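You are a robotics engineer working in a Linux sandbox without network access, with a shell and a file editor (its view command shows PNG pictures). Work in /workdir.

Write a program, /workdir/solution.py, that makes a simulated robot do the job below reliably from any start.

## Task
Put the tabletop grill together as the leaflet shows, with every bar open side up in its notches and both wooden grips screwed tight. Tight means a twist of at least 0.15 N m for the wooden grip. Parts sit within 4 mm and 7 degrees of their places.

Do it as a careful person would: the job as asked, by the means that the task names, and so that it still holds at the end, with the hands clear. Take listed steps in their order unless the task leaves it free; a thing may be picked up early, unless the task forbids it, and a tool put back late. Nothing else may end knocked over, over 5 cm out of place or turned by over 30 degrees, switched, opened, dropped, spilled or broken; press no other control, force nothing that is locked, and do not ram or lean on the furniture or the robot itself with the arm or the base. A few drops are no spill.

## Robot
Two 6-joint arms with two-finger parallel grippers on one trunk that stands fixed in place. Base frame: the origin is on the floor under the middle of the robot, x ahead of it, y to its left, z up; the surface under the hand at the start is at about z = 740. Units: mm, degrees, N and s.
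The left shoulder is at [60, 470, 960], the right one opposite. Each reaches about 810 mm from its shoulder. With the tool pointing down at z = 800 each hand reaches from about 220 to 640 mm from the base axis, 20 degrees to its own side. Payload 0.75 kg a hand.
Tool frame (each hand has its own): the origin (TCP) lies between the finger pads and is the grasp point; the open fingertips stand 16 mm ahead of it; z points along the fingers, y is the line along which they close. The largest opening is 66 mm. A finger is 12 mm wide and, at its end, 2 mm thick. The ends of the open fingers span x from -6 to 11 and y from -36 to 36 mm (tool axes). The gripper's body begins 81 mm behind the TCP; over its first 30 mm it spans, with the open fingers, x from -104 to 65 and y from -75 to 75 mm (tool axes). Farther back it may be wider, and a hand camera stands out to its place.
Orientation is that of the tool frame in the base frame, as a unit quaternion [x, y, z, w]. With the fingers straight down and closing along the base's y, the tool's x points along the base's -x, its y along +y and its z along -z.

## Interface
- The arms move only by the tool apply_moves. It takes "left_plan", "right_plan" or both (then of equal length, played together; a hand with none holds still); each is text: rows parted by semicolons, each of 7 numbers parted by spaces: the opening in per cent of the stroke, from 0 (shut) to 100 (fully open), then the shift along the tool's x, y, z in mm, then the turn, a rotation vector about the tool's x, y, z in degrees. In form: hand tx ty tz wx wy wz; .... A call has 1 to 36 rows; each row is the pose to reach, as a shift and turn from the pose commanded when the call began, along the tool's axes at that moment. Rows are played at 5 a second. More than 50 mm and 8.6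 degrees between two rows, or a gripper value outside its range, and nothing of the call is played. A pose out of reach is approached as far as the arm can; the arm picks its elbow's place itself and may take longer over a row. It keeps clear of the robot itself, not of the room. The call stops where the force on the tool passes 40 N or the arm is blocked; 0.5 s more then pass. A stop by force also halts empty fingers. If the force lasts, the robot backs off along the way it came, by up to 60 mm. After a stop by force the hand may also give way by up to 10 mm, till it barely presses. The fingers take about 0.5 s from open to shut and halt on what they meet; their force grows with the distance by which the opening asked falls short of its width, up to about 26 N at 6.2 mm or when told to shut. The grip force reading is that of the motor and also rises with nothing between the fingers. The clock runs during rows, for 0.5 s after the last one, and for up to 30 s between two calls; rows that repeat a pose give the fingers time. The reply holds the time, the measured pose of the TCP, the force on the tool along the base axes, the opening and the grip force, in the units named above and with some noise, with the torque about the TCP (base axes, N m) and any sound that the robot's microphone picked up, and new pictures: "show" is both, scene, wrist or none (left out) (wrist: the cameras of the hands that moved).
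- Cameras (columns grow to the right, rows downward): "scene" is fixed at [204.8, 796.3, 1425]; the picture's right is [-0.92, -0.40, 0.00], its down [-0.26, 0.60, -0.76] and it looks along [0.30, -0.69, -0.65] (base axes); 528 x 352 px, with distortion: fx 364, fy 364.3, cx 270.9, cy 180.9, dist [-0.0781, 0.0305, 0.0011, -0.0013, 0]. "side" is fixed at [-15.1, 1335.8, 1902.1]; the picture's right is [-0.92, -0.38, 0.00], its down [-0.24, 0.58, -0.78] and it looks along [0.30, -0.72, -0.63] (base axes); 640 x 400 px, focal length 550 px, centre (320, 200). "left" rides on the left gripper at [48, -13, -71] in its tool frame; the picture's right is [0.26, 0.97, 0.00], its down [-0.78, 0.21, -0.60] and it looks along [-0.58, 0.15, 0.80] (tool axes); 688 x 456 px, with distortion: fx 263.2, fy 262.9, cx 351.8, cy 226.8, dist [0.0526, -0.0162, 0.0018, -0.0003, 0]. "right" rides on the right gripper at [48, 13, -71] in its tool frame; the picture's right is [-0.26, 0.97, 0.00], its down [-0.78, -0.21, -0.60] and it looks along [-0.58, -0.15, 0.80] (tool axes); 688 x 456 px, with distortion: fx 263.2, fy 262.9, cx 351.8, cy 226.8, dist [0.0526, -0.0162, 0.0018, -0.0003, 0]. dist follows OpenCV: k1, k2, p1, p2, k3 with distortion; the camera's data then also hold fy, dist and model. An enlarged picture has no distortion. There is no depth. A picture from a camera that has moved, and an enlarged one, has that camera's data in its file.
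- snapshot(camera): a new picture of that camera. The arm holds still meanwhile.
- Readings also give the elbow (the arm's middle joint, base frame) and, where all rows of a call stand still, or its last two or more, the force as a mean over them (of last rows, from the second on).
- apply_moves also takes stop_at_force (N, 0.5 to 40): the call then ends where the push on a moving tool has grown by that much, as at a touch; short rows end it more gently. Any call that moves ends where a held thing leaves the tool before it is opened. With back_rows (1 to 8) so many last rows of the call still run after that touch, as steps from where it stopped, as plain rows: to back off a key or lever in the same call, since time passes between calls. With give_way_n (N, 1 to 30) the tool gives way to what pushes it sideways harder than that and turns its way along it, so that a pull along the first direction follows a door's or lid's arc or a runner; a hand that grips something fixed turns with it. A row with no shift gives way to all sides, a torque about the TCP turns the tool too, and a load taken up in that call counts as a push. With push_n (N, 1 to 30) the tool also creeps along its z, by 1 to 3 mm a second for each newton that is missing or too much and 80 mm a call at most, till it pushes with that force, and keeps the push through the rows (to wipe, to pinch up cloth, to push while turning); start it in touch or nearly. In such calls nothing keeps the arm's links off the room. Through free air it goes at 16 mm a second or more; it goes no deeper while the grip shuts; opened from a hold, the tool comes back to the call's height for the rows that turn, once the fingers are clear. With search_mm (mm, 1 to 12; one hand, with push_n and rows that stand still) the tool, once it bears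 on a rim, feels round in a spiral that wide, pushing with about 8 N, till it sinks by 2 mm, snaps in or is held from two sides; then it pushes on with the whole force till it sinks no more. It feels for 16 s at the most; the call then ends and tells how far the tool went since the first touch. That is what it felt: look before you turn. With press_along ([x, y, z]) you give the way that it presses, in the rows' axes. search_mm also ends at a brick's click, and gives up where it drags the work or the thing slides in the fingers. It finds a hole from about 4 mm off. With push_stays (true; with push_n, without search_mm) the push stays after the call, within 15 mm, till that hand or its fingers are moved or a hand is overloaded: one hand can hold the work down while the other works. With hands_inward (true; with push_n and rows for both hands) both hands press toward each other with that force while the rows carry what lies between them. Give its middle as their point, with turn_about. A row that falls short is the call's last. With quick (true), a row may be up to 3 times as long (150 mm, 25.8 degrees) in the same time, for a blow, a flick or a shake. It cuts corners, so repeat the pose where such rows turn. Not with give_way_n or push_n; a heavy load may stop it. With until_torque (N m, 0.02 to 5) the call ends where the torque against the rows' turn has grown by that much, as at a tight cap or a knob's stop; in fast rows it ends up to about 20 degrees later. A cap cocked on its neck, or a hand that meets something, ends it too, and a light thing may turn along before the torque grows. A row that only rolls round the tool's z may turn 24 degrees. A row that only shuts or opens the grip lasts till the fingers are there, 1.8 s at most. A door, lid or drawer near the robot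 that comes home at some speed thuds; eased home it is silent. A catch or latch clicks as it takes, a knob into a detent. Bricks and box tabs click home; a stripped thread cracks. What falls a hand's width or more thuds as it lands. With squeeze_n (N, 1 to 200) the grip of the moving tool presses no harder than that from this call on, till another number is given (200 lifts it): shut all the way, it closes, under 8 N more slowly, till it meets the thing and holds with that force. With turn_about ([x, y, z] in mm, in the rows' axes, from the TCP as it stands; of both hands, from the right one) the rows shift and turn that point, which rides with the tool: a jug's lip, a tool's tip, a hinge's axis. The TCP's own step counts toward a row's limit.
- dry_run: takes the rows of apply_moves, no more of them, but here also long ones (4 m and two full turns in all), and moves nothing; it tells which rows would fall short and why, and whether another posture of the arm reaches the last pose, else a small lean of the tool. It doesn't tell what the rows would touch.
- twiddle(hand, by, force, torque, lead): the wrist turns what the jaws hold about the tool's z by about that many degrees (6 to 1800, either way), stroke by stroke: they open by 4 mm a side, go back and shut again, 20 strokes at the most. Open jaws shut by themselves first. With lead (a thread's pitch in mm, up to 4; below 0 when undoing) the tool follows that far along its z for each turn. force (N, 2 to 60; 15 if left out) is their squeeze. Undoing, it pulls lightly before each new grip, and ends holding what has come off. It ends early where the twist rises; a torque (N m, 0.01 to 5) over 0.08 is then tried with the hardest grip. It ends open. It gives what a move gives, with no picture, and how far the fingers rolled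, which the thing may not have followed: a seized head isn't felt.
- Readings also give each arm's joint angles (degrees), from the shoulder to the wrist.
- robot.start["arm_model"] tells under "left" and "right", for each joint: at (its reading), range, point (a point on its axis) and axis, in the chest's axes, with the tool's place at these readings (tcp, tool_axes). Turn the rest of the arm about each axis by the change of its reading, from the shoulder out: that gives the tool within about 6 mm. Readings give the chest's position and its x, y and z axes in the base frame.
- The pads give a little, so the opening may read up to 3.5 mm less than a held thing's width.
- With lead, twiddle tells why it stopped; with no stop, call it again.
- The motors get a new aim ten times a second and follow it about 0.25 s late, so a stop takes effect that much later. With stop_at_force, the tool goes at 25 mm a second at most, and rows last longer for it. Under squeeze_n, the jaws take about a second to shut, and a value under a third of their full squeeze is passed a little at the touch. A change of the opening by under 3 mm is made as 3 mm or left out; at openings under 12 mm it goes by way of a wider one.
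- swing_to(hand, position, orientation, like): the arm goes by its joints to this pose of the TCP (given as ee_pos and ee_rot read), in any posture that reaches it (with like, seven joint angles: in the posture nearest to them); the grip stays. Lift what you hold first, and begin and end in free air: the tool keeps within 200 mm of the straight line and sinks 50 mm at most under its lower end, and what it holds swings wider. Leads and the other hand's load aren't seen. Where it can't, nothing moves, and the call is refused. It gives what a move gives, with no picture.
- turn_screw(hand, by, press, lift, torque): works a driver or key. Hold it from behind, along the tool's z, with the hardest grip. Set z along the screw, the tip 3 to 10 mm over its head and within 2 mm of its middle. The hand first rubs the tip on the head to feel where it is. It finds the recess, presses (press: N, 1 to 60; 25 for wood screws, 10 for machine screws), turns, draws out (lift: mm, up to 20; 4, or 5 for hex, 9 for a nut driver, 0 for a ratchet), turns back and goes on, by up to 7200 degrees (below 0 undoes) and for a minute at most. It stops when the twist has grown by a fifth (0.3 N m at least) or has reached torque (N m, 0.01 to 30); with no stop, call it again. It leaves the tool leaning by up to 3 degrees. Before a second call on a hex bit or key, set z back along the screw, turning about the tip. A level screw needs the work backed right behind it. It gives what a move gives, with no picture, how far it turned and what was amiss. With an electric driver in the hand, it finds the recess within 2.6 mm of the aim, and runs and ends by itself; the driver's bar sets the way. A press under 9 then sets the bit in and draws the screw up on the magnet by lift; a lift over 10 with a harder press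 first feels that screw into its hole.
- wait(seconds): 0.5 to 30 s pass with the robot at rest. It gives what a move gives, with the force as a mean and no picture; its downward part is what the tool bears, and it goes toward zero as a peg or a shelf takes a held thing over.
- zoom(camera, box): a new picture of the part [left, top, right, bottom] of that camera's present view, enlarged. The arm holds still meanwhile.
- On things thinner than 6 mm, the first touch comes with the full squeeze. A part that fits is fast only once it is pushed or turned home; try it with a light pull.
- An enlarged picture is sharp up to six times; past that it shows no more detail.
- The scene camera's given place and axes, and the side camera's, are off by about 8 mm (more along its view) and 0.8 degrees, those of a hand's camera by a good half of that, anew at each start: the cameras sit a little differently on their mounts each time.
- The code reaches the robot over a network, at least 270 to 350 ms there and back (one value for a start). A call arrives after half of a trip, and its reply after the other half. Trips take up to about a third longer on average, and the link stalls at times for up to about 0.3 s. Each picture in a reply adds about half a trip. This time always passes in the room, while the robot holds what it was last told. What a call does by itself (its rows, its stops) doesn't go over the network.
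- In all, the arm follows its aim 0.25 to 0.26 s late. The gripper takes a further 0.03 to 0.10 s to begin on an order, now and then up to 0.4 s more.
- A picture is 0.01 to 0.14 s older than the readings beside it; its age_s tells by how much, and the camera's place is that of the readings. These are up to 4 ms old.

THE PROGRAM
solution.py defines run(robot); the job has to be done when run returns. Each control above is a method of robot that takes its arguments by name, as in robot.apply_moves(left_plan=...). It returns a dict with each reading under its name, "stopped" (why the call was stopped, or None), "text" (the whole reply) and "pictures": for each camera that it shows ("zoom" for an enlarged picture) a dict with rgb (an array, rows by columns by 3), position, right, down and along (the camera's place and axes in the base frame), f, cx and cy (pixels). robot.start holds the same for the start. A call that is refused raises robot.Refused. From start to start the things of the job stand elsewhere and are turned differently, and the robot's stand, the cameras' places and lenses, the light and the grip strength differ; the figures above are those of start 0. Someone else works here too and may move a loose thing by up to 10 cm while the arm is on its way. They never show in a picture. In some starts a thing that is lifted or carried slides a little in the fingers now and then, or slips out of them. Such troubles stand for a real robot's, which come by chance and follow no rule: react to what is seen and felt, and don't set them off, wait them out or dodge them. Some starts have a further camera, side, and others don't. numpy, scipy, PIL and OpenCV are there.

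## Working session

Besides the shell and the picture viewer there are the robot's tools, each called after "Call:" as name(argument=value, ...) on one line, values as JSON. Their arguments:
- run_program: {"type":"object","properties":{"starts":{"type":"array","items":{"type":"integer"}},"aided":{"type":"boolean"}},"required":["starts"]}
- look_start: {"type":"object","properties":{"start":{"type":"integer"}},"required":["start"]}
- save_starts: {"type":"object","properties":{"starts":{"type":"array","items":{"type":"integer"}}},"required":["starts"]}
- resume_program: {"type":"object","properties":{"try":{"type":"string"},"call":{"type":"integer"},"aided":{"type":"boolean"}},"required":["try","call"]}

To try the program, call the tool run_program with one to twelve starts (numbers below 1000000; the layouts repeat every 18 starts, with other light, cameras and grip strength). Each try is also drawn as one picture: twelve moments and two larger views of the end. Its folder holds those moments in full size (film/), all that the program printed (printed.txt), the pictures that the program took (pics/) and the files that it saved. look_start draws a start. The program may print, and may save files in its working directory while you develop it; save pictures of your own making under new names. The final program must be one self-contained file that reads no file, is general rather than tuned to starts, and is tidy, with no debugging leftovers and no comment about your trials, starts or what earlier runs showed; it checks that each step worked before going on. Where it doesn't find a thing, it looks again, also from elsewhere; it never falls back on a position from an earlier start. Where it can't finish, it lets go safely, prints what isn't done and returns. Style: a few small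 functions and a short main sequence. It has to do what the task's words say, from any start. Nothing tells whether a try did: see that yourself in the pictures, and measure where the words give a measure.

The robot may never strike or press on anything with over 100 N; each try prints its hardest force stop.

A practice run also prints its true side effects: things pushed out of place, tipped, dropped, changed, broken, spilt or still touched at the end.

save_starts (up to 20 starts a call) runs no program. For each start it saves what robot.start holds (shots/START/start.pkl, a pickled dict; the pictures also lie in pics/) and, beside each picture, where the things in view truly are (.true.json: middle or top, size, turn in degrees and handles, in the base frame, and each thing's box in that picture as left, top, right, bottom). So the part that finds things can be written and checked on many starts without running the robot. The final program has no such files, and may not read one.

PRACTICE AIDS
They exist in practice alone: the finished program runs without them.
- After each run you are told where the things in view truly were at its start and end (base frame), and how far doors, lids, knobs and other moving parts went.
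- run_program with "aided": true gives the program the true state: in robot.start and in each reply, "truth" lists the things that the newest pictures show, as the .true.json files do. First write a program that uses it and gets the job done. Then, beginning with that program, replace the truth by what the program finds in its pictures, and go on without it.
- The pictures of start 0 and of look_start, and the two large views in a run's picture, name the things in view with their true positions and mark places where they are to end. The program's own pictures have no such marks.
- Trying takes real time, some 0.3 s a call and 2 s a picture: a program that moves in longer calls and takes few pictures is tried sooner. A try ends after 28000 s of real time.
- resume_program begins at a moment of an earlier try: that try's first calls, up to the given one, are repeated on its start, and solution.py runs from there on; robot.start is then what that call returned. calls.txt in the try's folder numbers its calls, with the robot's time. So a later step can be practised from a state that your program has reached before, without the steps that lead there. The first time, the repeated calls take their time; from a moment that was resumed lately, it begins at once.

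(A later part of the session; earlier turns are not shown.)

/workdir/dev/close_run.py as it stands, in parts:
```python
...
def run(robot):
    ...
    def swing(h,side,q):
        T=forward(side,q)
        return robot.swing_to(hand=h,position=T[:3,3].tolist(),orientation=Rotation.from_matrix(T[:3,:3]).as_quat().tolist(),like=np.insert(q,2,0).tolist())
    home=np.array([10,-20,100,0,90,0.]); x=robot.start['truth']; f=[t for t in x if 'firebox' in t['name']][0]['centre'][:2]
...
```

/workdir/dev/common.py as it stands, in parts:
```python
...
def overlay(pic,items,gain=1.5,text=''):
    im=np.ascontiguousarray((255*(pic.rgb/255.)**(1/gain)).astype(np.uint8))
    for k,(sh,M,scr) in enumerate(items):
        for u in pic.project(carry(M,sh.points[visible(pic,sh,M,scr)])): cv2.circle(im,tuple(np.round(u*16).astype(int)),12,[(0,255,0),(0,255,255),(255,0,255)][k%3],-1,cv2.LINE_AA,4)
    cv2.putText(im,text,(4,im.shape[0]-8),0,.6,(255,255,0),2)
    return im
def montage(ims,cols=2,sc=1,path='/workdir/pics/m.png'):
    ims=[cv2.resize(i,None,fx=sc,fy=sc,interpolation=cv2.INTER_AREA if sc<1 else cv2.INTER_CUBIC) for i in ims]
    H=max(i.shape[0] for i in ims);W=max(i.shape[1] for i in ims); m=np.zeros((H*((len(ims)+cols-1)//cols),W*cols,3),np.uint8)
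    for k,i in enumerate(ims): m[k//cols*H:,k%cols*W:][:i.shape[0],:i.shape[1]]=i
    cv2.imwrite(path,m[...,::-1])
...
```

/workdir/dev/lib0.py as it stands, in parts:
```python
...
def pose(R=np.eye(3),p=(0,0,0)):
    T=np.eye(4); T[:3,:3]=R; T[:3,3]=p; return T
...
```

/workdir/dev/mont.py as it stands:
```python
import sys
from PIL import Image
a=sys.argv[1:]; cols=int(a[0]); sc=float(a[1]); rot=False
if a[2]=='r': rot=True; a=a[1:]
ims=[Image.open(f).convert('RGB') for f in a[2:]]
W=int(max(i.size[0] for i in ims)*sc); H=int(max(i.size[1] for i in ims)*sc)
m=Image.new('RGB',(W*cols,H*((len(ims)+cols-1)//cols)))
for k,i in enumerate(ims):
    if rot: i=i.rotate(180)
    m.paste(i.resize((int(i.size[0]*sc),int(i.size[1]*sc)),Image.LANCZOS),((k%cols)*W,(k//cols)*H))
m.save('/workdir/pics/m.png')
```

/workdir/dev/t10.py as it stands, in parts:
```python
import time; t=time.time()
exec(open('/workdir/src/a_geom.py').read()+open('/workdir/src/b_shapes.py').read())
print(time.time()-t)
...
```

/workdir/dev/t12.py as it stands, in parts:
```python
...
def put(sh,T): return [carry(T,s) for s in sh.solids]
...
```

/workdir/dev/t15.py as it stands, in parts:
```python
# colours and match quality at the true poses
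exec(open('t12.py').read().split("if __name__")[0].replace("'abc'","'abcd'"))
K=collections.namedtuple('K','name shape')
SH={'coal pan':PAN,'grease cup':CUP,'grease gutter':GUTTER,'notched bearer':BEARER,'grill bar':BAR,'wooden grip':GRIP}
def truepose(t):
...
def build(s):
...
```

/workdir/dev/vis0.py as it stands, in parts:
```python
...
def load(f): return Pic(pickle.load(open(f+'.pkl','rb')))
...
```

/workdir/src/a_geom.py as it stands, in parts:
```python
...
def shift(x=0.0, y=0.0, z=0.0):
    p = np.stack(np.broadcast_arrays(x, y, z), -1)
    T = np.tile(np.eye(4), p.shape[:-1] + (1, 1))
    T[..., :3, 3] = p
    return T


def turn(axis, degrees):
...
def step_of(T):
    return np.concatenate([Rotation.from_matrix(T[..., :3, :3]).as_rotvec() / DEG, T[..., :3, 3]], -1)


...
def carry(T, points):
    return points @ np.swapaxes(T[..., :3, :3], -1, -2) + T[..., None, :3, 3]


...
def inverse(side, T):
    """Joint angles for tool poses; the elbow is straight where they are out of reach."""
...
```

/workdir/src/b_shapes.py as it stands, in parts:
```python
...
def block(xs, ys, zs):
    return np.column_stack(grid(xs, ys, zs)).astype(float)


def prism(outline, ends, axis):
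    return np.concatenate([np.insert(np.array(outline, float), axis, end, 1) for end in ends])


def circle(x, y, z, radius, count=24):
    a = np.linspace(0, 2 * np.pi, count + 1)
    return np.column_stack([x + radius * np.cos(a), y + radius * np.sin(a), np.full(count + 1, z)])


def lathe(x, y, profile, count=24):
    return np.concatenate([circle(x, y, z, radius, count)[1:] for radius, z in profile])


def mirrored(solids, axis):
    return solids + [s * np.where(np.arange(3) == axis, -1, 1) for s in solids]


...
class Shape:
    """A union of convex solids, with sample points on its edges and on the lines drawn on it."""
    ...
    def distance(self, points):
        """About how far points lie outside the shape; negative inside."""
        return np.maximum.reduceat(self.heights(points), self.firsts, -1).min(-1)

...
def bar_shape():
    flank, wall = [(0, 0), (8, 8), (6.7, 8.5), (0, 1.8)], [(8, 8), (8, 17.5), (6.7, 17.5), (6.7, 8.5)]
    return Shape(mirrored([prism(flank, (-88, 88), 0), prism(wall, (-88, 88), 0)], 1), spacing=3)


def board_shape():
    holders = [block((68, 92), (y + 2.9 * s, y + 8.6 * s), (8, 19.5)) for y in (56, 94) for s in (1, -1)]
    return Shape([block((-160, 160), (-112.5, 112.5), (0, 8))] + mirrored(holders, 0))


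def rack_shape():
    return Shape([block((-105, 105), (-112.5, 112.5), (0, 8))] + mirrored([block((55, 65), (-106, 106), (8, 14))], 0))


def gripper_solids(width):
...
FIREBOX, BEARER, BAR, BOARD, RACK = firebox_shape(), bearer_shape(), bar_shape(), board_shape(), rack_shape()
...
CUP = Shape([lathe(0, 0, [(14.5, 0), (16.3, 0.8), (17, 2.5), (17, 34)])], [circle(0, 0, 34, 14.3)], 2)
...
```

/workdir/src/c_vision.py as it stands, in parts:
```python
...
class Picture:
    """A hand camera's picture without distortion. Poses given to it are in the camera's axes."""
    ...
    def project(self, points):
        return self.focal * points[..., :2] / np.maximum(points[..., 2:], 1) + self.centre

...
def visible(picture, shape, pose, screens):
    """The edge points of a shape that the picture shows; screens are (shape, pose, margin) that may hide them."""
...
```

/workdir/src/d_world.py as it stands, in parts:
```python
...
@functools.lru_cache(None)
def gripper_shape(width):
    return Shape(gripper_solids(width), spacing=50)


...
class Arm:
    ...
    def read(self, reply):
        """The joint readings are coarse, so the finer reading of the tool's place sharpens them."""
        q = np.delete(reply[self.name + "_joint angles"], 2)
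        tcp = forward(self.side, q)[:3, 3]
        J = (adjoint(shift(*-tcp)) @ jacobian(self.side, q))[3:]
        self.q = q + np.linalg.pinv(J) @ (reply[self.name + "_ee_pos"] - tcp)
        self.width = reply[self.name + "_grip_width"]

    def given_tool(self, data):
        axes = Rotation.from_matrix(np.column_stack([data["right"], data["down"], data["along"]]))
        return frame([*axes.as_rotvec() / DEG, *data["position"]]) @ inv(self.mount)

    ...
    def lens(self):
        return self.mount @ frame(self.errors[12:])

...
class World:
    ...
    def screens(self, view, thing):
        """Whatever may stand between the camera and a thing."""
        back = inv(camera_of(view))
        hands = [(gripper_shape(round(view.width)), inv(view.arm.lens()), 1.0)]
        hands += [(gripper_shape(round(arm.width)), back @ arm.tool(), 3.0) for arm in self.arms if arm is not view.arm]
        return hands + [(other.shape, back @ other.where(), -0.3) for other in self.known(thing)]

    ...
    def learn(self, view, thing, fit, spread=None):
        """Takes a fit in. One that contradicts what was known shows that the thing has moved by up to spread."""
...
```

View /workdir/pics/m.png

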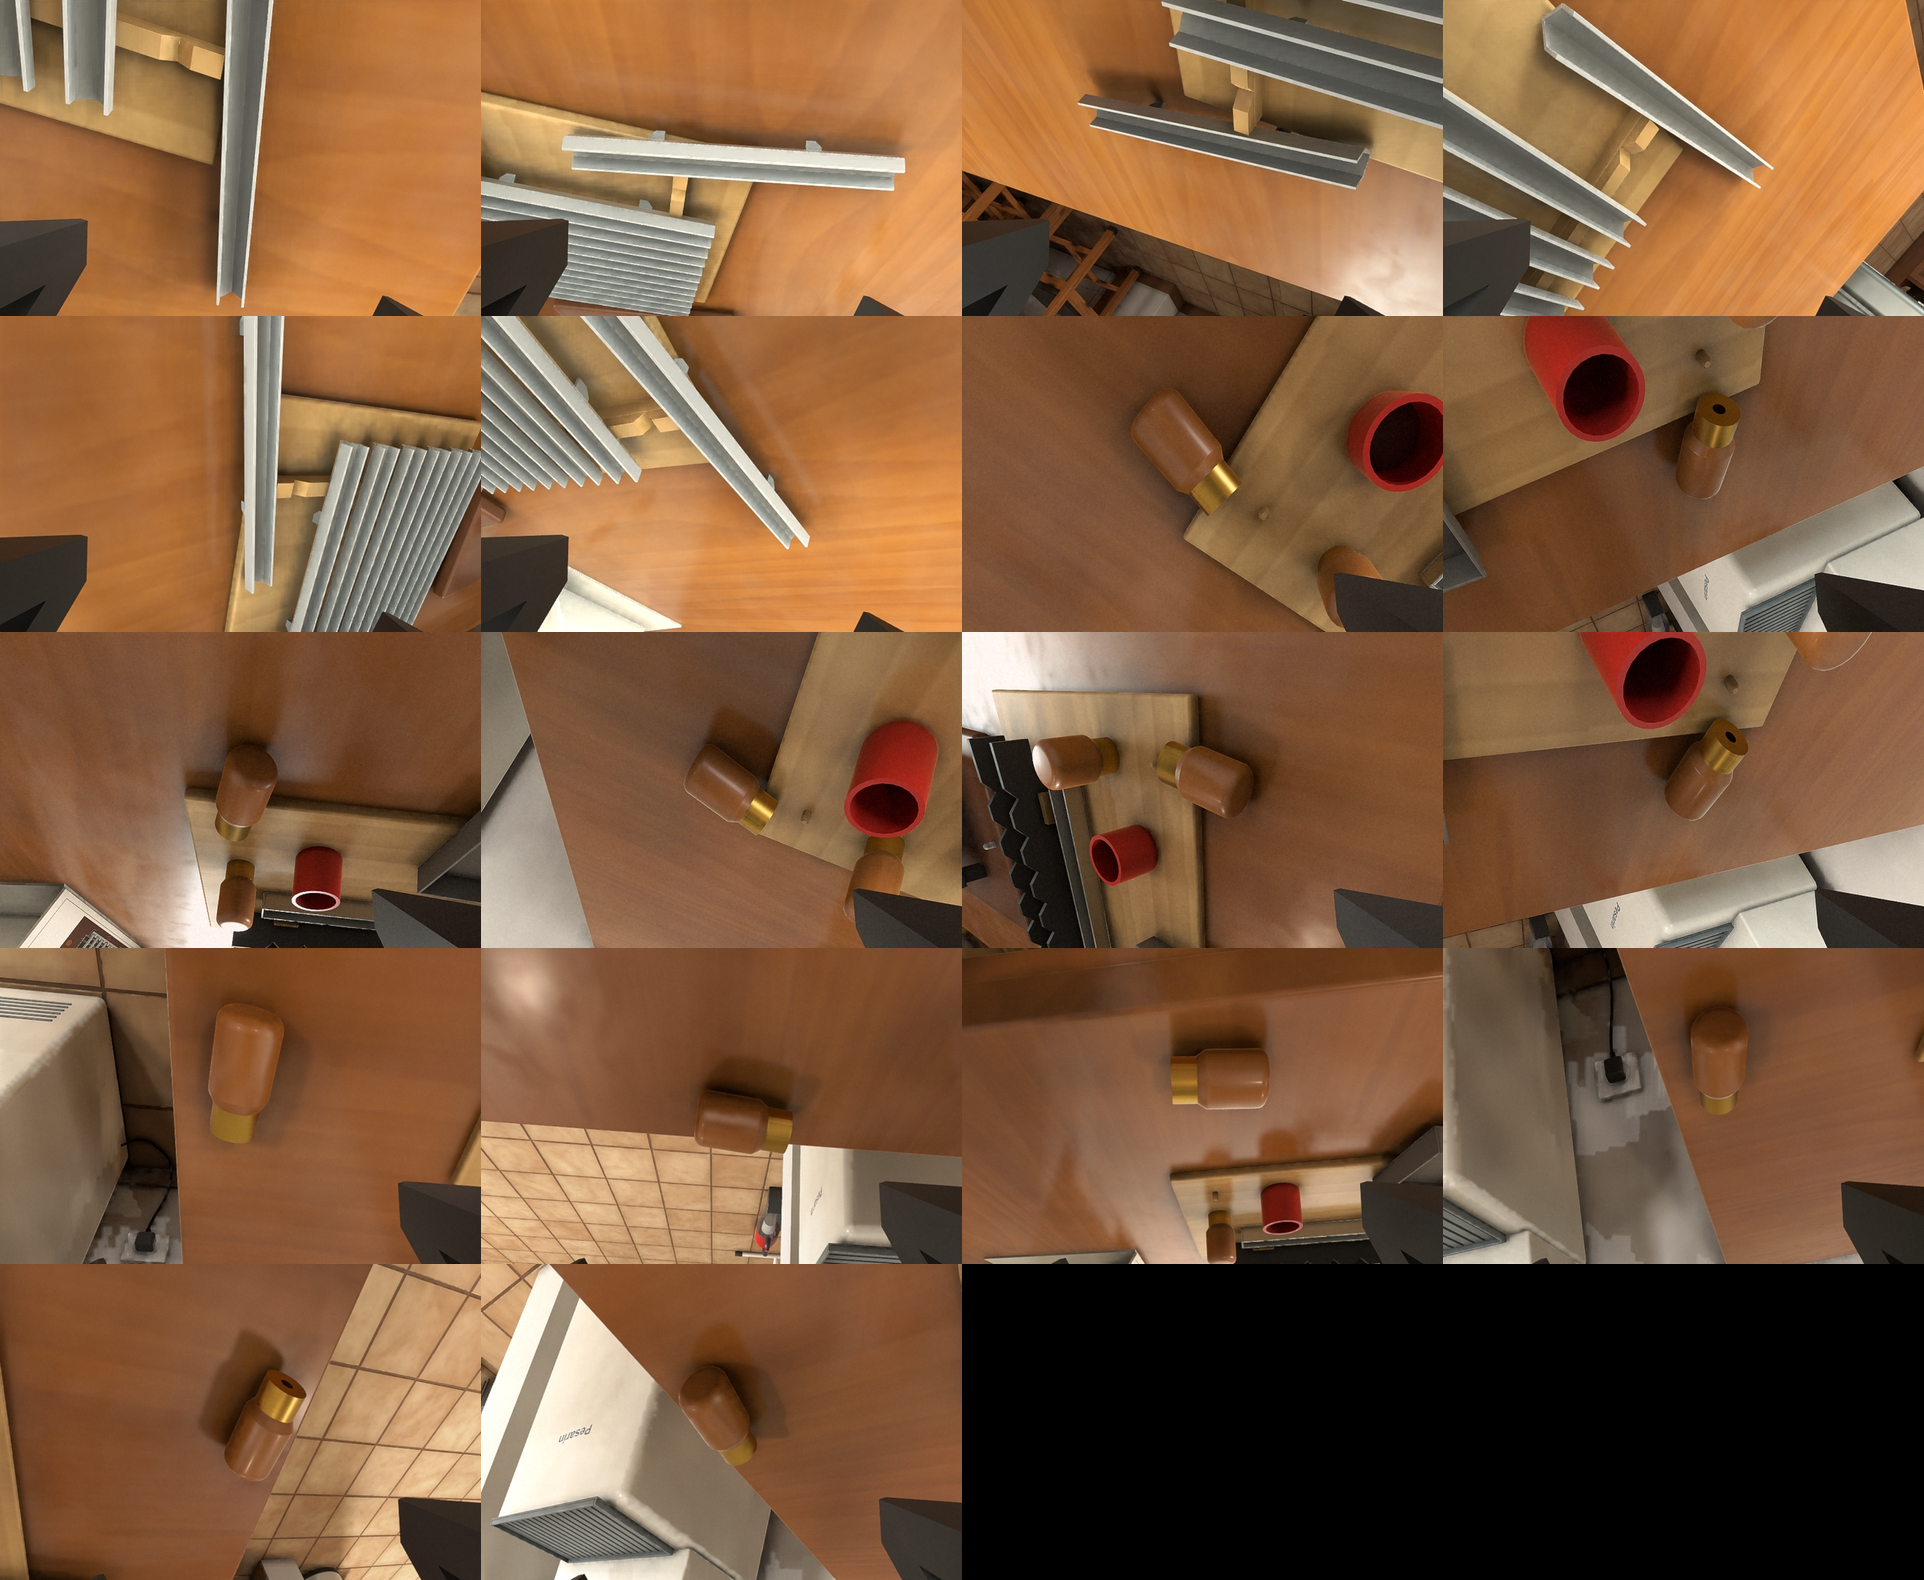

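```bash
cd /workdir/dev; cat > t16.py <<'EOF'
exec(open('t15.py').read().split("if __name__")[0].replace('exec(open(\'t12.py\').read().split("','').join(['','']) if 0 else open('t15.py').read().split("\nif __name__")[0])
for s in (9,15):
    w,V,lm,parts,tr=build(s)
    print([t for t in tr if t['name']=='grill bar' and t['centre'][2]!=761])
    L=pickle.load(open(f'../runs/012_start{s}/close.pkl','rb'))
    k=[i for i,t in enumerate(tr) if t['name']=='grill bar' and t['centre'][2]!=761][0]; b=parts[k]
    a=w.arms[0]; vs=[]
    for h,p,_ in L:
        if h!='left': continue
        p['rgb']=cv2.imdecode(p['rgb'],1)
        if 'dist' in p: q=inverse(a.side,shift(*-a.bias)@a.given_tool(p)); wide=p
        v=View(Picture(p),a,q,66)
        if 'dist' not in p: print(np.round(np.array(p['position'])-wide['position'],2),np.round(np.array(p['along'])-wide['along'],3),p['f'],p['cx'],p['cy'])
        vs.append(v)
    best=[]
    P0=b.pose
    for roll in ((62,-62) if s==9 else (0,10,-10)):
      for flip in (0,):
        w.put(b,P0@shift(z=6.5)@turn('x',roll)@shift(z=-6.5),(6,3,3,5,5,3))
        best.append((np.mean([f.quality if f else 0 for f in (w.fit(v,b,(.1,)*6) for v in vs)]),roll))
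    print(best); w.put(b,P0@shift(z=6.5)@turn('x',max(best)[1])@shift(z=-6.5),(6,3,3,5,5,3))
    for v in vs+vs:
        f=w.fit(v,b,(.3,.3,.3,.5,.5,.5))
        if f and f.quality>.55: w.learn(v,b,f)
    print(step_of(b.pose), b.pose[:3,:3].round(2))
    lug=mirrored([prism([(38,1),(48,1),(46,-4),(38,-4)],(-1.5,1.5),1)],0)
    sh=Shape(BAR.solids+lug,spacing=1); ims=[]
    for v in vs[1::2]:
        f=w.fit(v,b,(.3,.3,.3,.5,.5,.5))
        for x in(-43,43):
            u=v.picture.project(carry(f.pose,np.array([[x,0,0.]])))[0]
            if not(20<u[0]<660 and 20<u[1]<430): continue
            im=cv2.resize(cv2.getRectSubPix(v.picture.rgb,(70,70),tuple(u)),None,fx=5,fy=5,interpolation=cv2.INTER_CUBIC)
            for p in v.picture.project(carry(f.pose,sh.points[visible(v.picture,sh,f.pose,())])): cv2.circle(im,tuple(np.round(((p-u+35)*5-.5)*16).astype(int)),16,(0,255,0),-1,cv2.LINE_AA,4)
            ims.append(im)
    montage(ims,5,1,f'/workdir/pics/m{s}.png')
EOF
sed -i '1s/.*/exec(open("t15.py").read().split("\\nif __name__")[0])/' t16.py; python3 t16.py && python3 mont.py 1 1 ../pics/m9.png ../pics/m15.png
```

```text
[{'name': 'grill bar', 'centre': [499.0, 453.0, 746.0], 'size': [16.0, 176.0, 21.0], 'yaw': -78.0, 'tilt': 62, 'foot_top_z': [734.0, 758.0], 'box': [520, 183, 556, 238]}]
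[-0.1  0.1 -0.2] [-0.  0. -0.] 612.8 361.2 516.1
[0.1 0.1 0.1] [ 0.  0. -0.] 612.8 361.2 516.1
[-0.1  0.  -0.2] [0. 0. 0.] 612.8 361.2 516.1
[-0.1  0.  -0.1] [-0. -0. -0.] 612.8 361.2 516.1
[0.1 0.1 0. ] [0. 0. 0.] 612.8 361.2 516.1
[-0.1  0.  -0.1] [ 0.  0. -0.] 612.8 361.2 516.1
[(np.float32(0.74231315), 62), (np.float32(0.8645882), -62)]
[-60.45  -5.97  10.78 502.77 447.25 740.1 ] [[ 0.98 -0.1  -0.18]
 [ 0.2   0.48  0.85]
 [-0.   -0.87  0.49]]
[{'name': 'grill bar', 'centre': [555.0, 444.0, 752.0], 'size': [16.0, 176.0, 21.0], 'yaw': 91.0, 'tilt': 2, 'foot_top_z': [739.0, 765.0], 'box': [482, 275, 492, 288]}]
[0.1 0.1 0.1] [0. 0. 0.] 612.8 361.2 516.1
[0.1 0.1 0. ] [0. 0. 0.] 612.8 361.2 516.1
[-0.1  0.  -0.1] [-0.  0. -0.] 612.8 361.2 516.1
[-0.1  0.  -0.2] [-0. -0. -0.] 612.8 361.2 516.1
[0.  0.1 0.1] [ 0.  0. -0.] 612.8 361.2 516.1
[-0.1  0.  -0.2] [ 0.  0. -0.] 612.8 361.2 516.1
[(np.float64(0.0), 0), (np.float64(0.0), 10), (np.float64(0.0), -10)]
[   0.14  -15.6  -178.32  555.02  442.87  745.6 ] [[-1.    0.02 -0.  ]
 [-0.02 -0.98  0.17]
 [ 0.    0.17  0.98]]Traceback (most recent call last):
  File "/workdir/dev/t16.py", line 31, in <module>
    u=v.picture.project(carry(f.pose,np.array([[x,0,0.]])))[0]
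                              ^^^^^^
AttributeError: 'NoneType' object has no attribute 'pose'
```

View /workdir/pics/m.png

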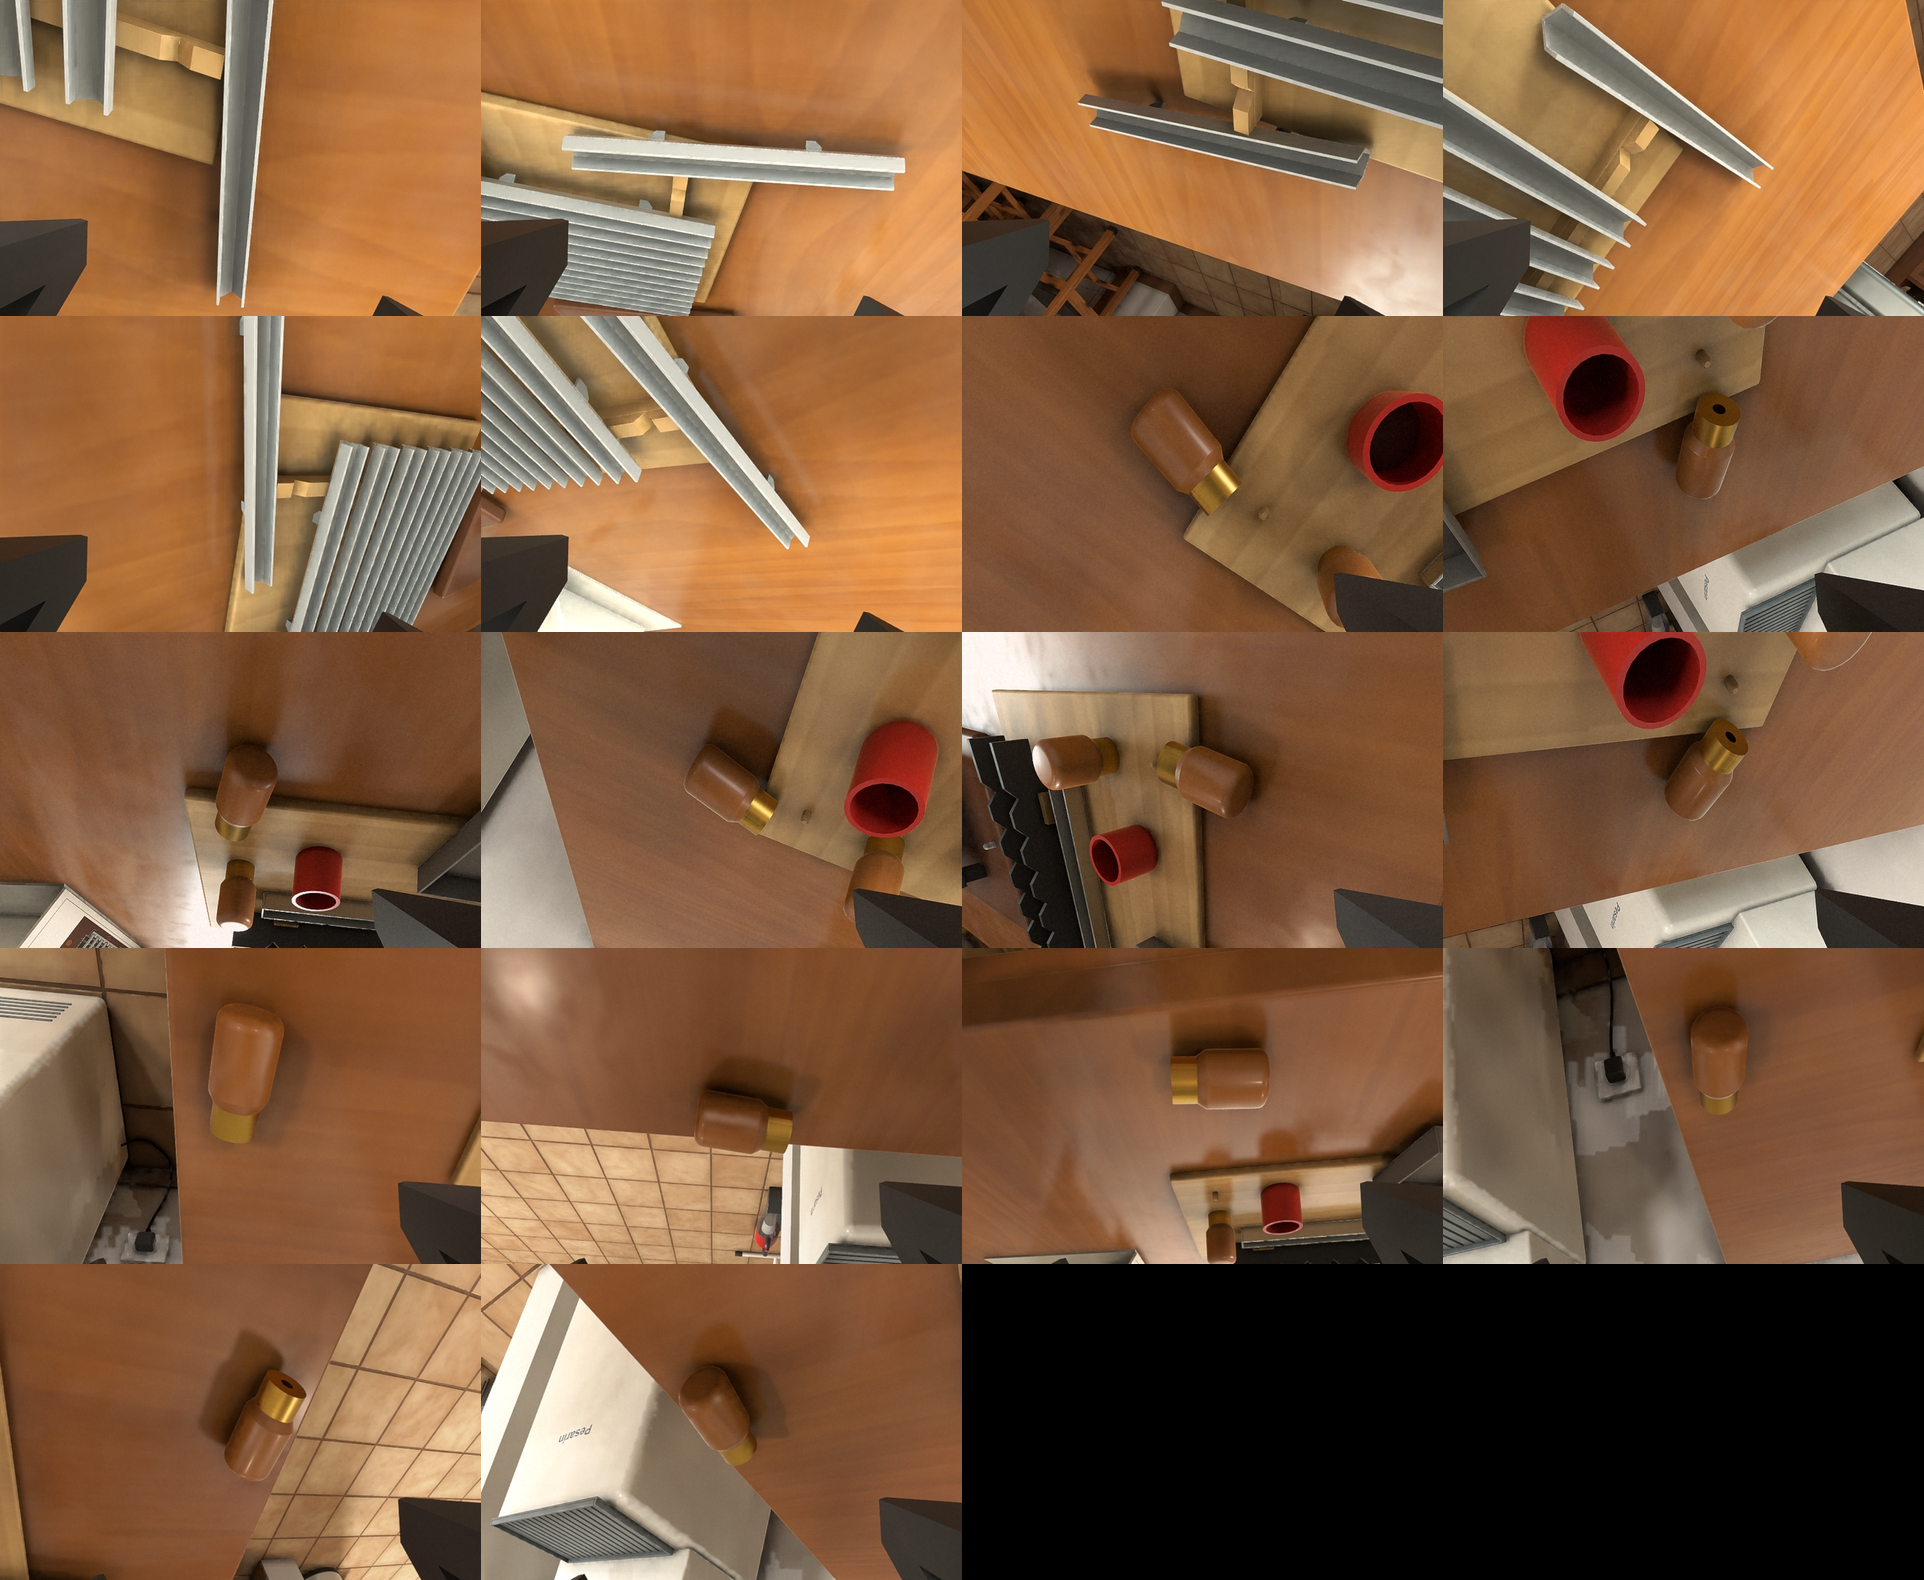

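View /workdir/pics/m9.png

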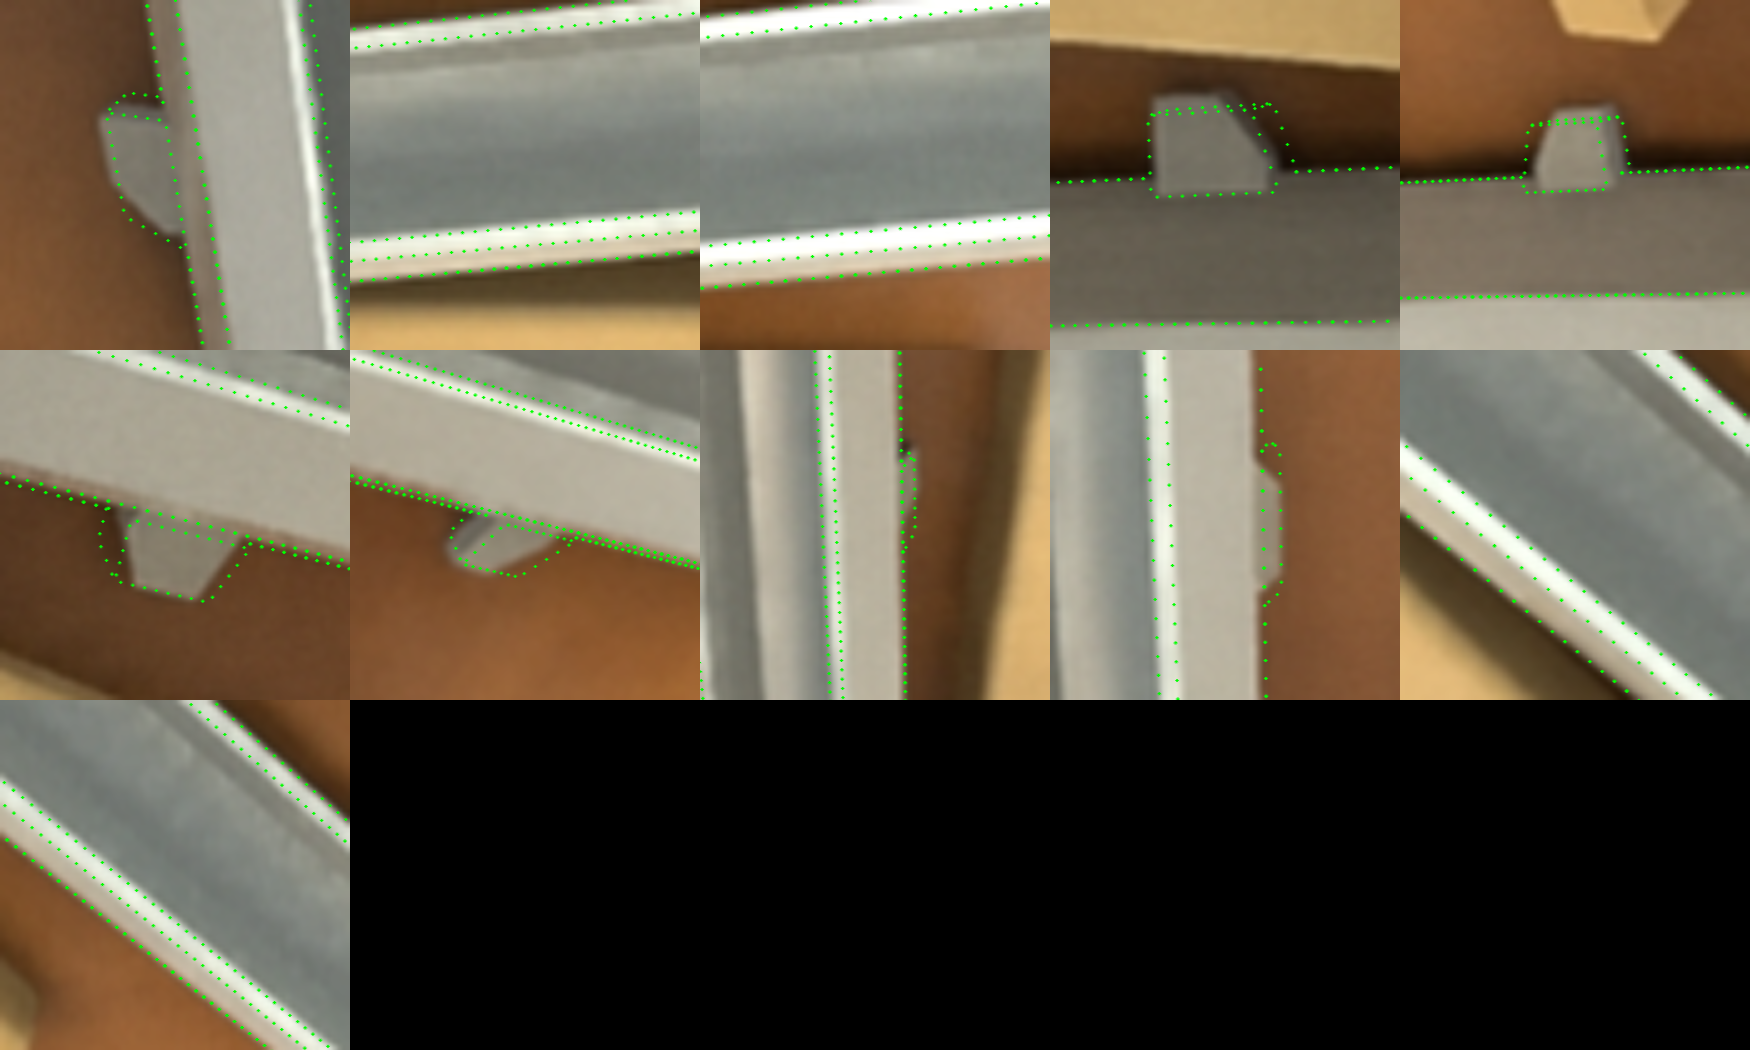

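```bash
cd /workdir
python3 - <<'EOF'
import re
p='/workdir/src/b_shapes.py'; s=open(p).read()
s=s.replace('''    return Shape(mirrored([prism(flank, (-88, 88), 0), prism(wall, (-88, 88), 0)], 1), spacing=3)
''','''    lugs = mirrored([prism([(38.3, 1), (47, 1), (47, -1), (44, -4.3), (38.3, -4.3)], (-1.2, 1.2), 1)], 0)
    return Shape(mirrored([prism(flank, (-88, 88), 0), prism(wall, (-88, 88), 0)], 1) + lugs, spacing=3)
''')
s=s.replace('''    return Shape([block((-160, 160), (-112.5, 112.5), (0, 8))] + mirrored(holders, 0))
''','''    pegs = [lathe(125, y, [(2.3, 8), (2.3, 16)], 12) for y in (-35, -85)]
    return Shape([block((-160, 160), (-112.5, 112.5), (0, 8))] + mirrored(holders, 0) + pegs)
''')
s=s.replace('''    return Shape([block((-105, 105), (-112.5, 112.5), (0, 8))] + mirrored([block((55, 65), (-106, 106), (8, 14))], 0))
''','''    teeth = [prism([(y, 14.5), (y + 30, 14.5), (y + 22.5, 22), (y + 7.5, 22)], (55, 65), 0) for y in range(-90, 90, 30)]
    teeth += mirrored([prism([(90, 14.5), (106, 14.5), (106, 22), (97.5, 22)], (55, 65), 0)], 1)
    return Shape([block((-105, 105), (-112.5, 112.5), (0, 8))] + mirrored([block((55, 65), (-106, 106), (8, 14.5))] + teeth, 0))
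''')
open(p,'w').write(s)
EOF
cd dev; cat > t17.py <<'EOF'
exec(open("t15.py").read().split("\nif __name__")[0])
def load_close(w,s,hand):
    L=pickle.load(open(f'../runs/012_start{s}/close.pkl','rb')); a=[x for x in w.arms if x.name==hand][0]; vs=[]
    for h,p,_ in L:
        if h!=hand: continue
        p['rgb']=cv2.imdecode(p['rgb'],1); vs.append(View(Picture(p),a,inverse(a.side,shift(*-a.bias)@a.given_tool(p)),66))
    return vs
if __name__=='__main__':
  ims=[]
  w,V,lm,parts,tr=build(9); vs=load_close(w,9,'left')
  for v in vs:
    f=w.fit(v,lm[2],(.3,.3,.3,1,1,1))
    if f and f.quality>.5: w.learn(v,lm[2],f)
  for v in (vs[1],vs[7],vs[9]):
    f=w.fit(v,lm[2],(.1,.1,.1,.3,.3,.3)); print(f.quality); ims.append(overlay(v.picture,[(RACK,f.pose,w.screens(v,lm[2]))],1.2))
  w,V,lm,parts,tr=build(15); vs=load_close(w,15,'right')
  for v in vs:
    f=w.fit(v,lm[1],(.3,.3,.3,1,1,1))
    if f and f.quality>.5: w.learn(v,lm[1],f)
  cup=[p for p in parts if p.shape is CUP][0]
  for v in (vs[1],vs[3],vs[7]):
    f=w.fit(v,lm[1],(.1,.1,.1,.3,.3,.3)); c=w.fit(v,cup,(.5,.5,.5,1,1,1)); print(f.quality,c.quality); ims.append(overlay(v.picture,[(BOARD,f.pose,()),(CUP,c.pose,())],1.4))
  montage(ims,3,.85)
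EOF
python3 t17.py
```

```text
0.36960372
0.41779098
0.46224445Traceback (most recent call last):
  File "/workdir/dev/t17.py", line 22, in <module>
    f=w.fit(v,lm[1],(.1,.1,.1,.3,.3,.3)); c=w.fit(v,cup,(.5,.5,.5,1,1,1)); print(f.quality,c.quality); ims.append(overlay(v.picture,[(BOARD,f.pose,()),(CUP,c.pose,())],1.4))
                                                                                 ^^^^^^^^^
AttributeError: 'NoneType' object has no attribute 'quality'
```

View /workdir/pics/m.png

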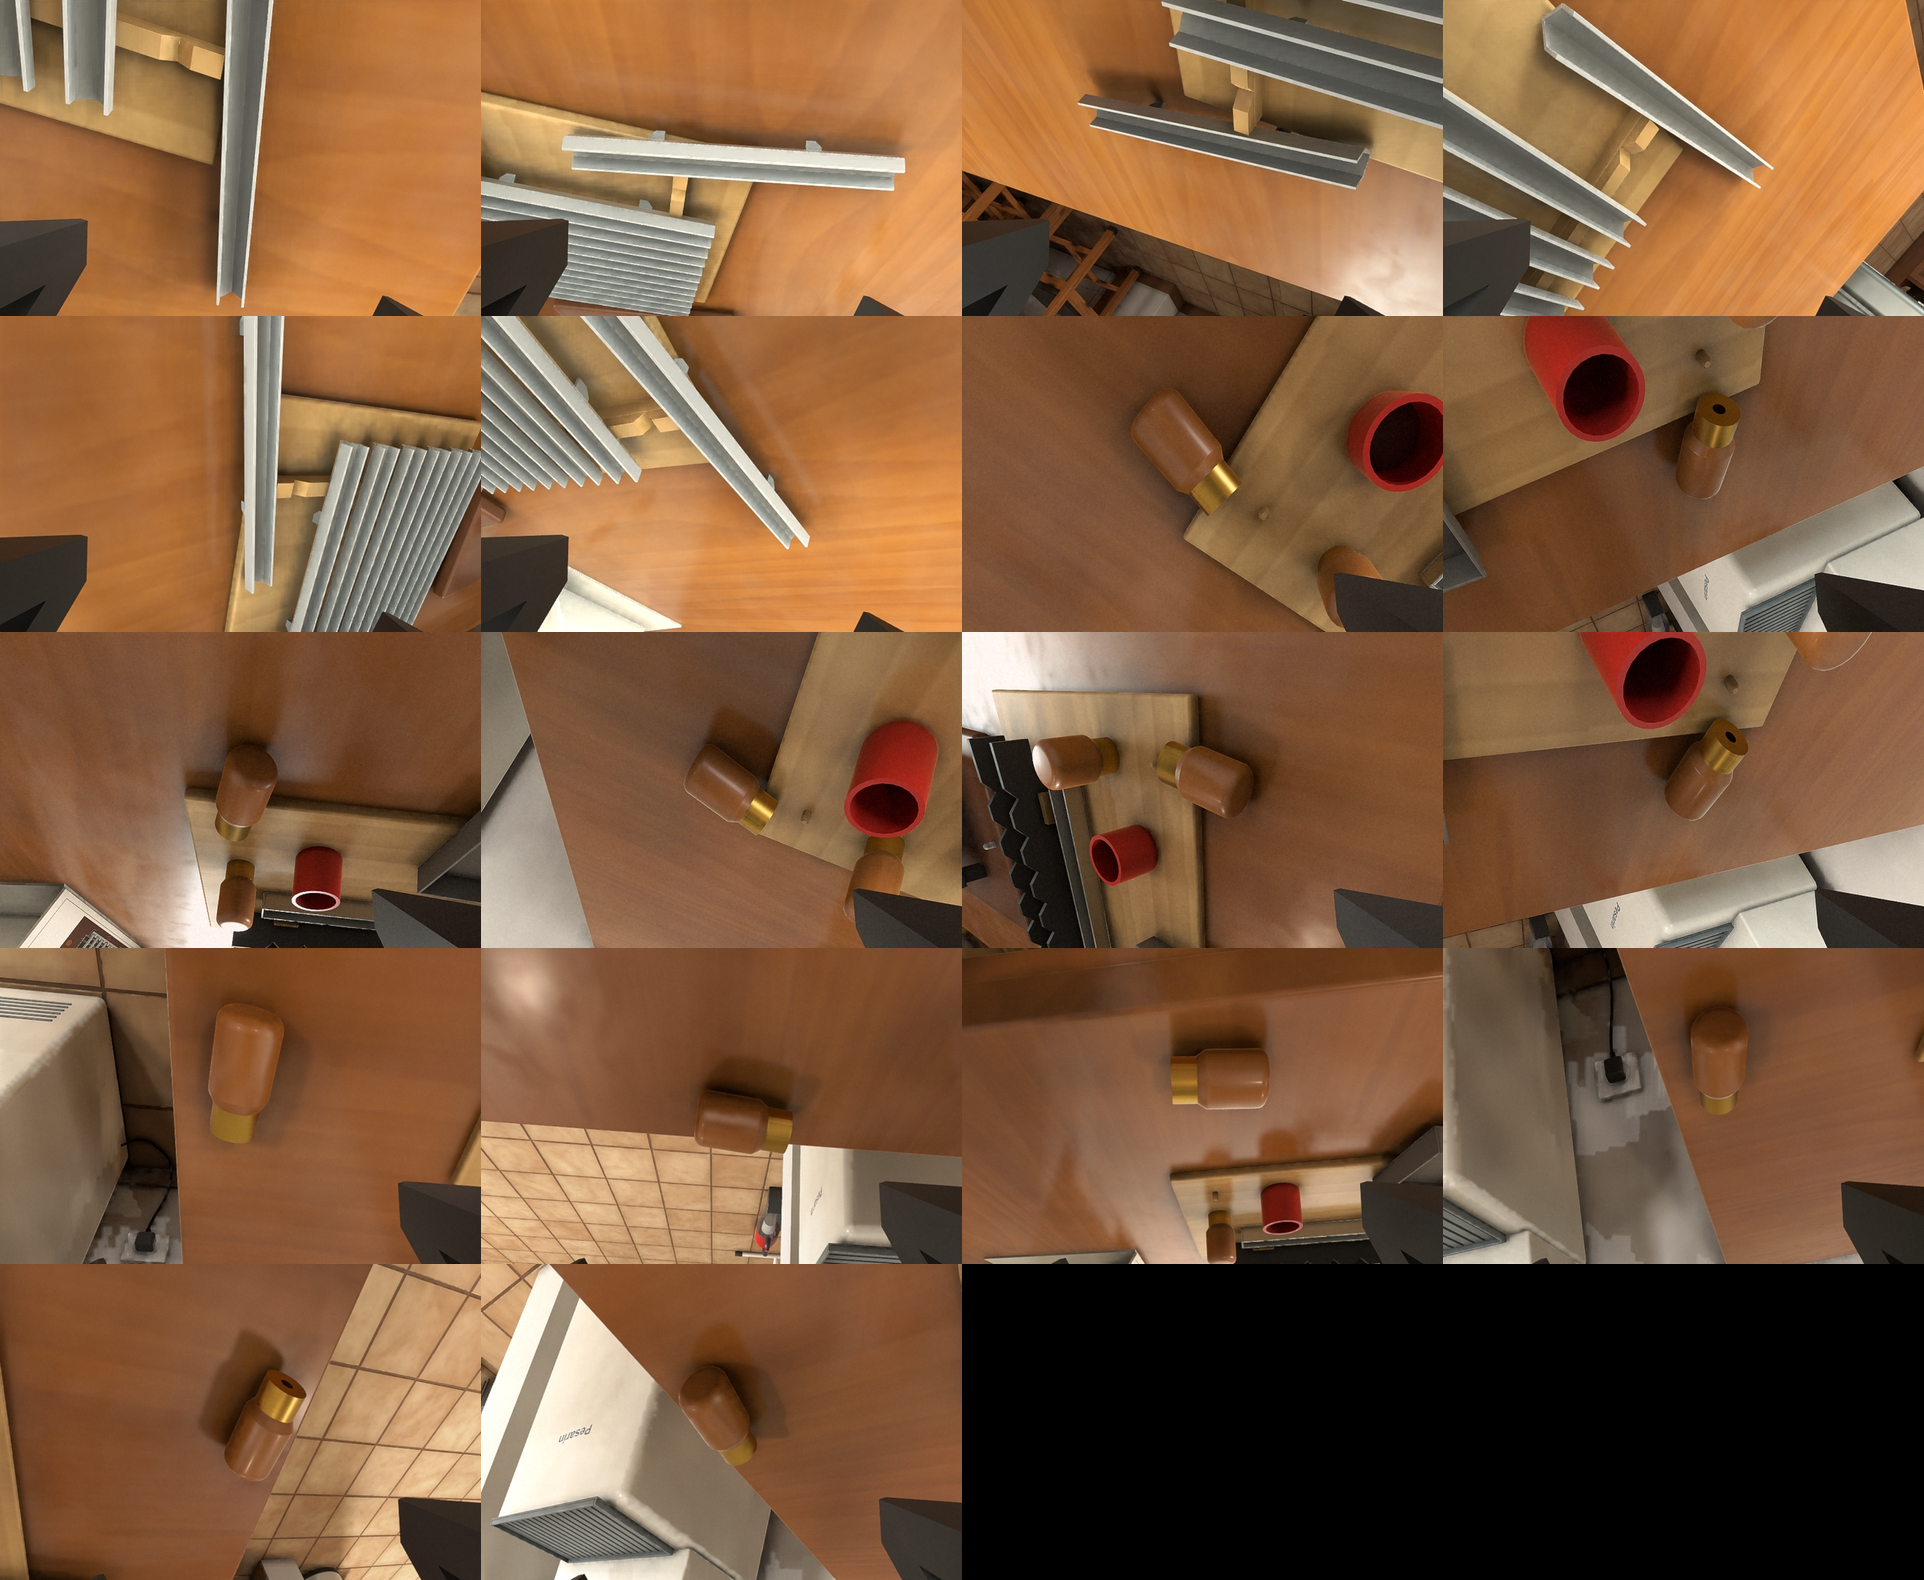

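```bash
cd /workdir/dev; rm -f ../pics/m.png; python3 - <<'EOF'
import json,glob
for f in sorted(glob.glob('/workdir/shots/15/pics/*.true.json')):
    print(f,[(t['name'][-4:],t['centre']) for t in json.load(open(f))['things'] if 'cup' in t['name'] or 'bar' in t['name'][-3:]])
EOF
cat >> common.py <<'EOF'
if os.path.exists('/workdir/pics/m.png'): os.remove('/workdir/pics/m.png')
EOF
grep -n "truths" t15.py t12.py | head; cat ../runs/012_start15/calls.txt | head -50 | cut -c1-100 | tail -30
```

```text
/workdir/shots/15/pics/000_left.true.json [(' bar', [555.0, 444.0, 752.0]), (' bar', [458.0, 397.0, 761.0]), (' bar', [453.0, 367.0, 761.0]), (' bar', [448.0, 337.0, 761.0]), (' bar', [444.0, 308.0, 761.0]), (' bar', [439.0, 278.0, 761.0]), (' bar', [435.0, 249.0, 761.0]), (' cup', [518.0, -408.0, 765.0])]
/workdir/shots/15/pics/000_right.true.json [(' bar', [555.0, 444.0, 752.0]), (' bar', [458.0, 397.0, 761.0]), (' bar', [453.0, 367.0, 761.0]), (' bar', [448.0, 337.0, 761.0]), (' bar', [444.0, 308.0, 761.0]), (' bar', [439.0, 278.0, 761.0]), (' bar', [435.0, 249.0, 761.0]), (' cup', [518.0, -408.0, 765.0])]
/workdir/shots/15/pics/000_scene.true.json [(' bar', [555.0, 444.0, 752.0]), (' bar', [458.0, 397.0, 761.0]), (' bar', [453.0, 367.0, 761.0]), (' bar', [448.0, 337.0, 761.0]), (' bar', [444.0, 308.0, 761.0]), (' bar', [439.0, 278.0, 761.0]), (' bar', [435.0, 249.0, 761.0]), (' cup', [518.0, -408.0, 765.0])]
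/workdir/shots/15/pics/000_side.true.json [(' bar', [555.0, 444.0, 752.0]), (' bar', [458.0, 397.0, 761.0]), (' bar', [453.0, 367.0, 761.0]), (' bar', [448.0, 337.0, 761.0]), (' bar', [444.0, 308.0, 761.0]), (' bar', [439.0, 278.0, 761.0]), (' bar', [435.0, 249.0, 761.0]), (' cup', [518.0, -408.0, 765.0])]
t15.py:13:    M=marks(s); lm=[Thing(K(n,m[0])) for n,m in zip(('firebox','board','rack'),M)]; tr=[t for t in truths(s) if t['name'] in SH]; parts=[Thing(K(t['name'],SH[t['name']])) for t in tr]
t12.py:8:    tr=truths(s); g=lambda n:[t for t in tr if t['name']==n]
21 33.6 s snapshot
22 34.1 s zoom
23 37.2 s swing_to
24 39.6 s swing_to
25 40.1 s snapshot
26 40.6 s zoom
27 43.2 s swing_to
28 44.2 s swing_to
29 46.4 s swing_to
30 46.8 s snapshot
31 47.3 s zoom
32 49.7 s swing_to
33 52.5 s swing_to
34 52.9 s snapshot
35 53.4 s zoom
36 56.4 s swing_to
37 59.3 s swing_to
38 59.7 s snapshot
39 60.2 s zoom
40 63.3 s swing_to
41 65.8 s swing_to
42 66.2 s snapshot
43 66.8 s zoom
44 69.6 s swing_to
45 72.4 s swing_to
46 72.8 s snapshot
47 73.3 s zoom
48 76.3 s swing_to
49 79.2 s swing_to
50 79.6 s snapshot
```

```bash
cd /workdir/dev; cat > t.py <<'EOF'
exec(open("t15.py").read().split("\nif __name__")[0])
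for s in (9,15):
    w,V,lm,parts,tr=build(s)
    for a in w.arms: print(s,a.lens()[:3,3],gripper_shape(66).distance(a.lens()[:3,3]))
EOF
python3 t.py
python3 - <<'EOF'
p='/workdir/src/d_world.py'; s=open(p).read()
s=s.replace('''def gripper_shape(width):
    return Shape(gripper_solids(width), spacing=50)
''','''def gripper_shape(width, solids=None):
    return Shape(gripper_solids(width)[:solids], spacing=50)
''').replace("gripper_shape(round(view.width)), inv","gripper_shape(round(view.width), 2), inv")
open(p,'w').write(s)
EOF
python3 t17.py
```

```text
9 [ 46.26 -10.37 -68.94] 2.1900634148447864
9 [ 46.75  12.46 -71.35] -0.06335505361639093
15 [ 46.08  -8.08 -72.41] -0.5417605062191342
15 [ 53.9   17.53 -77.31] -9.042139674246386
0.48345378
0.40298265
0.51141256
0.8153696 0.96825397
0.8106577 0.9822938
0.7426659 0.98681056
```

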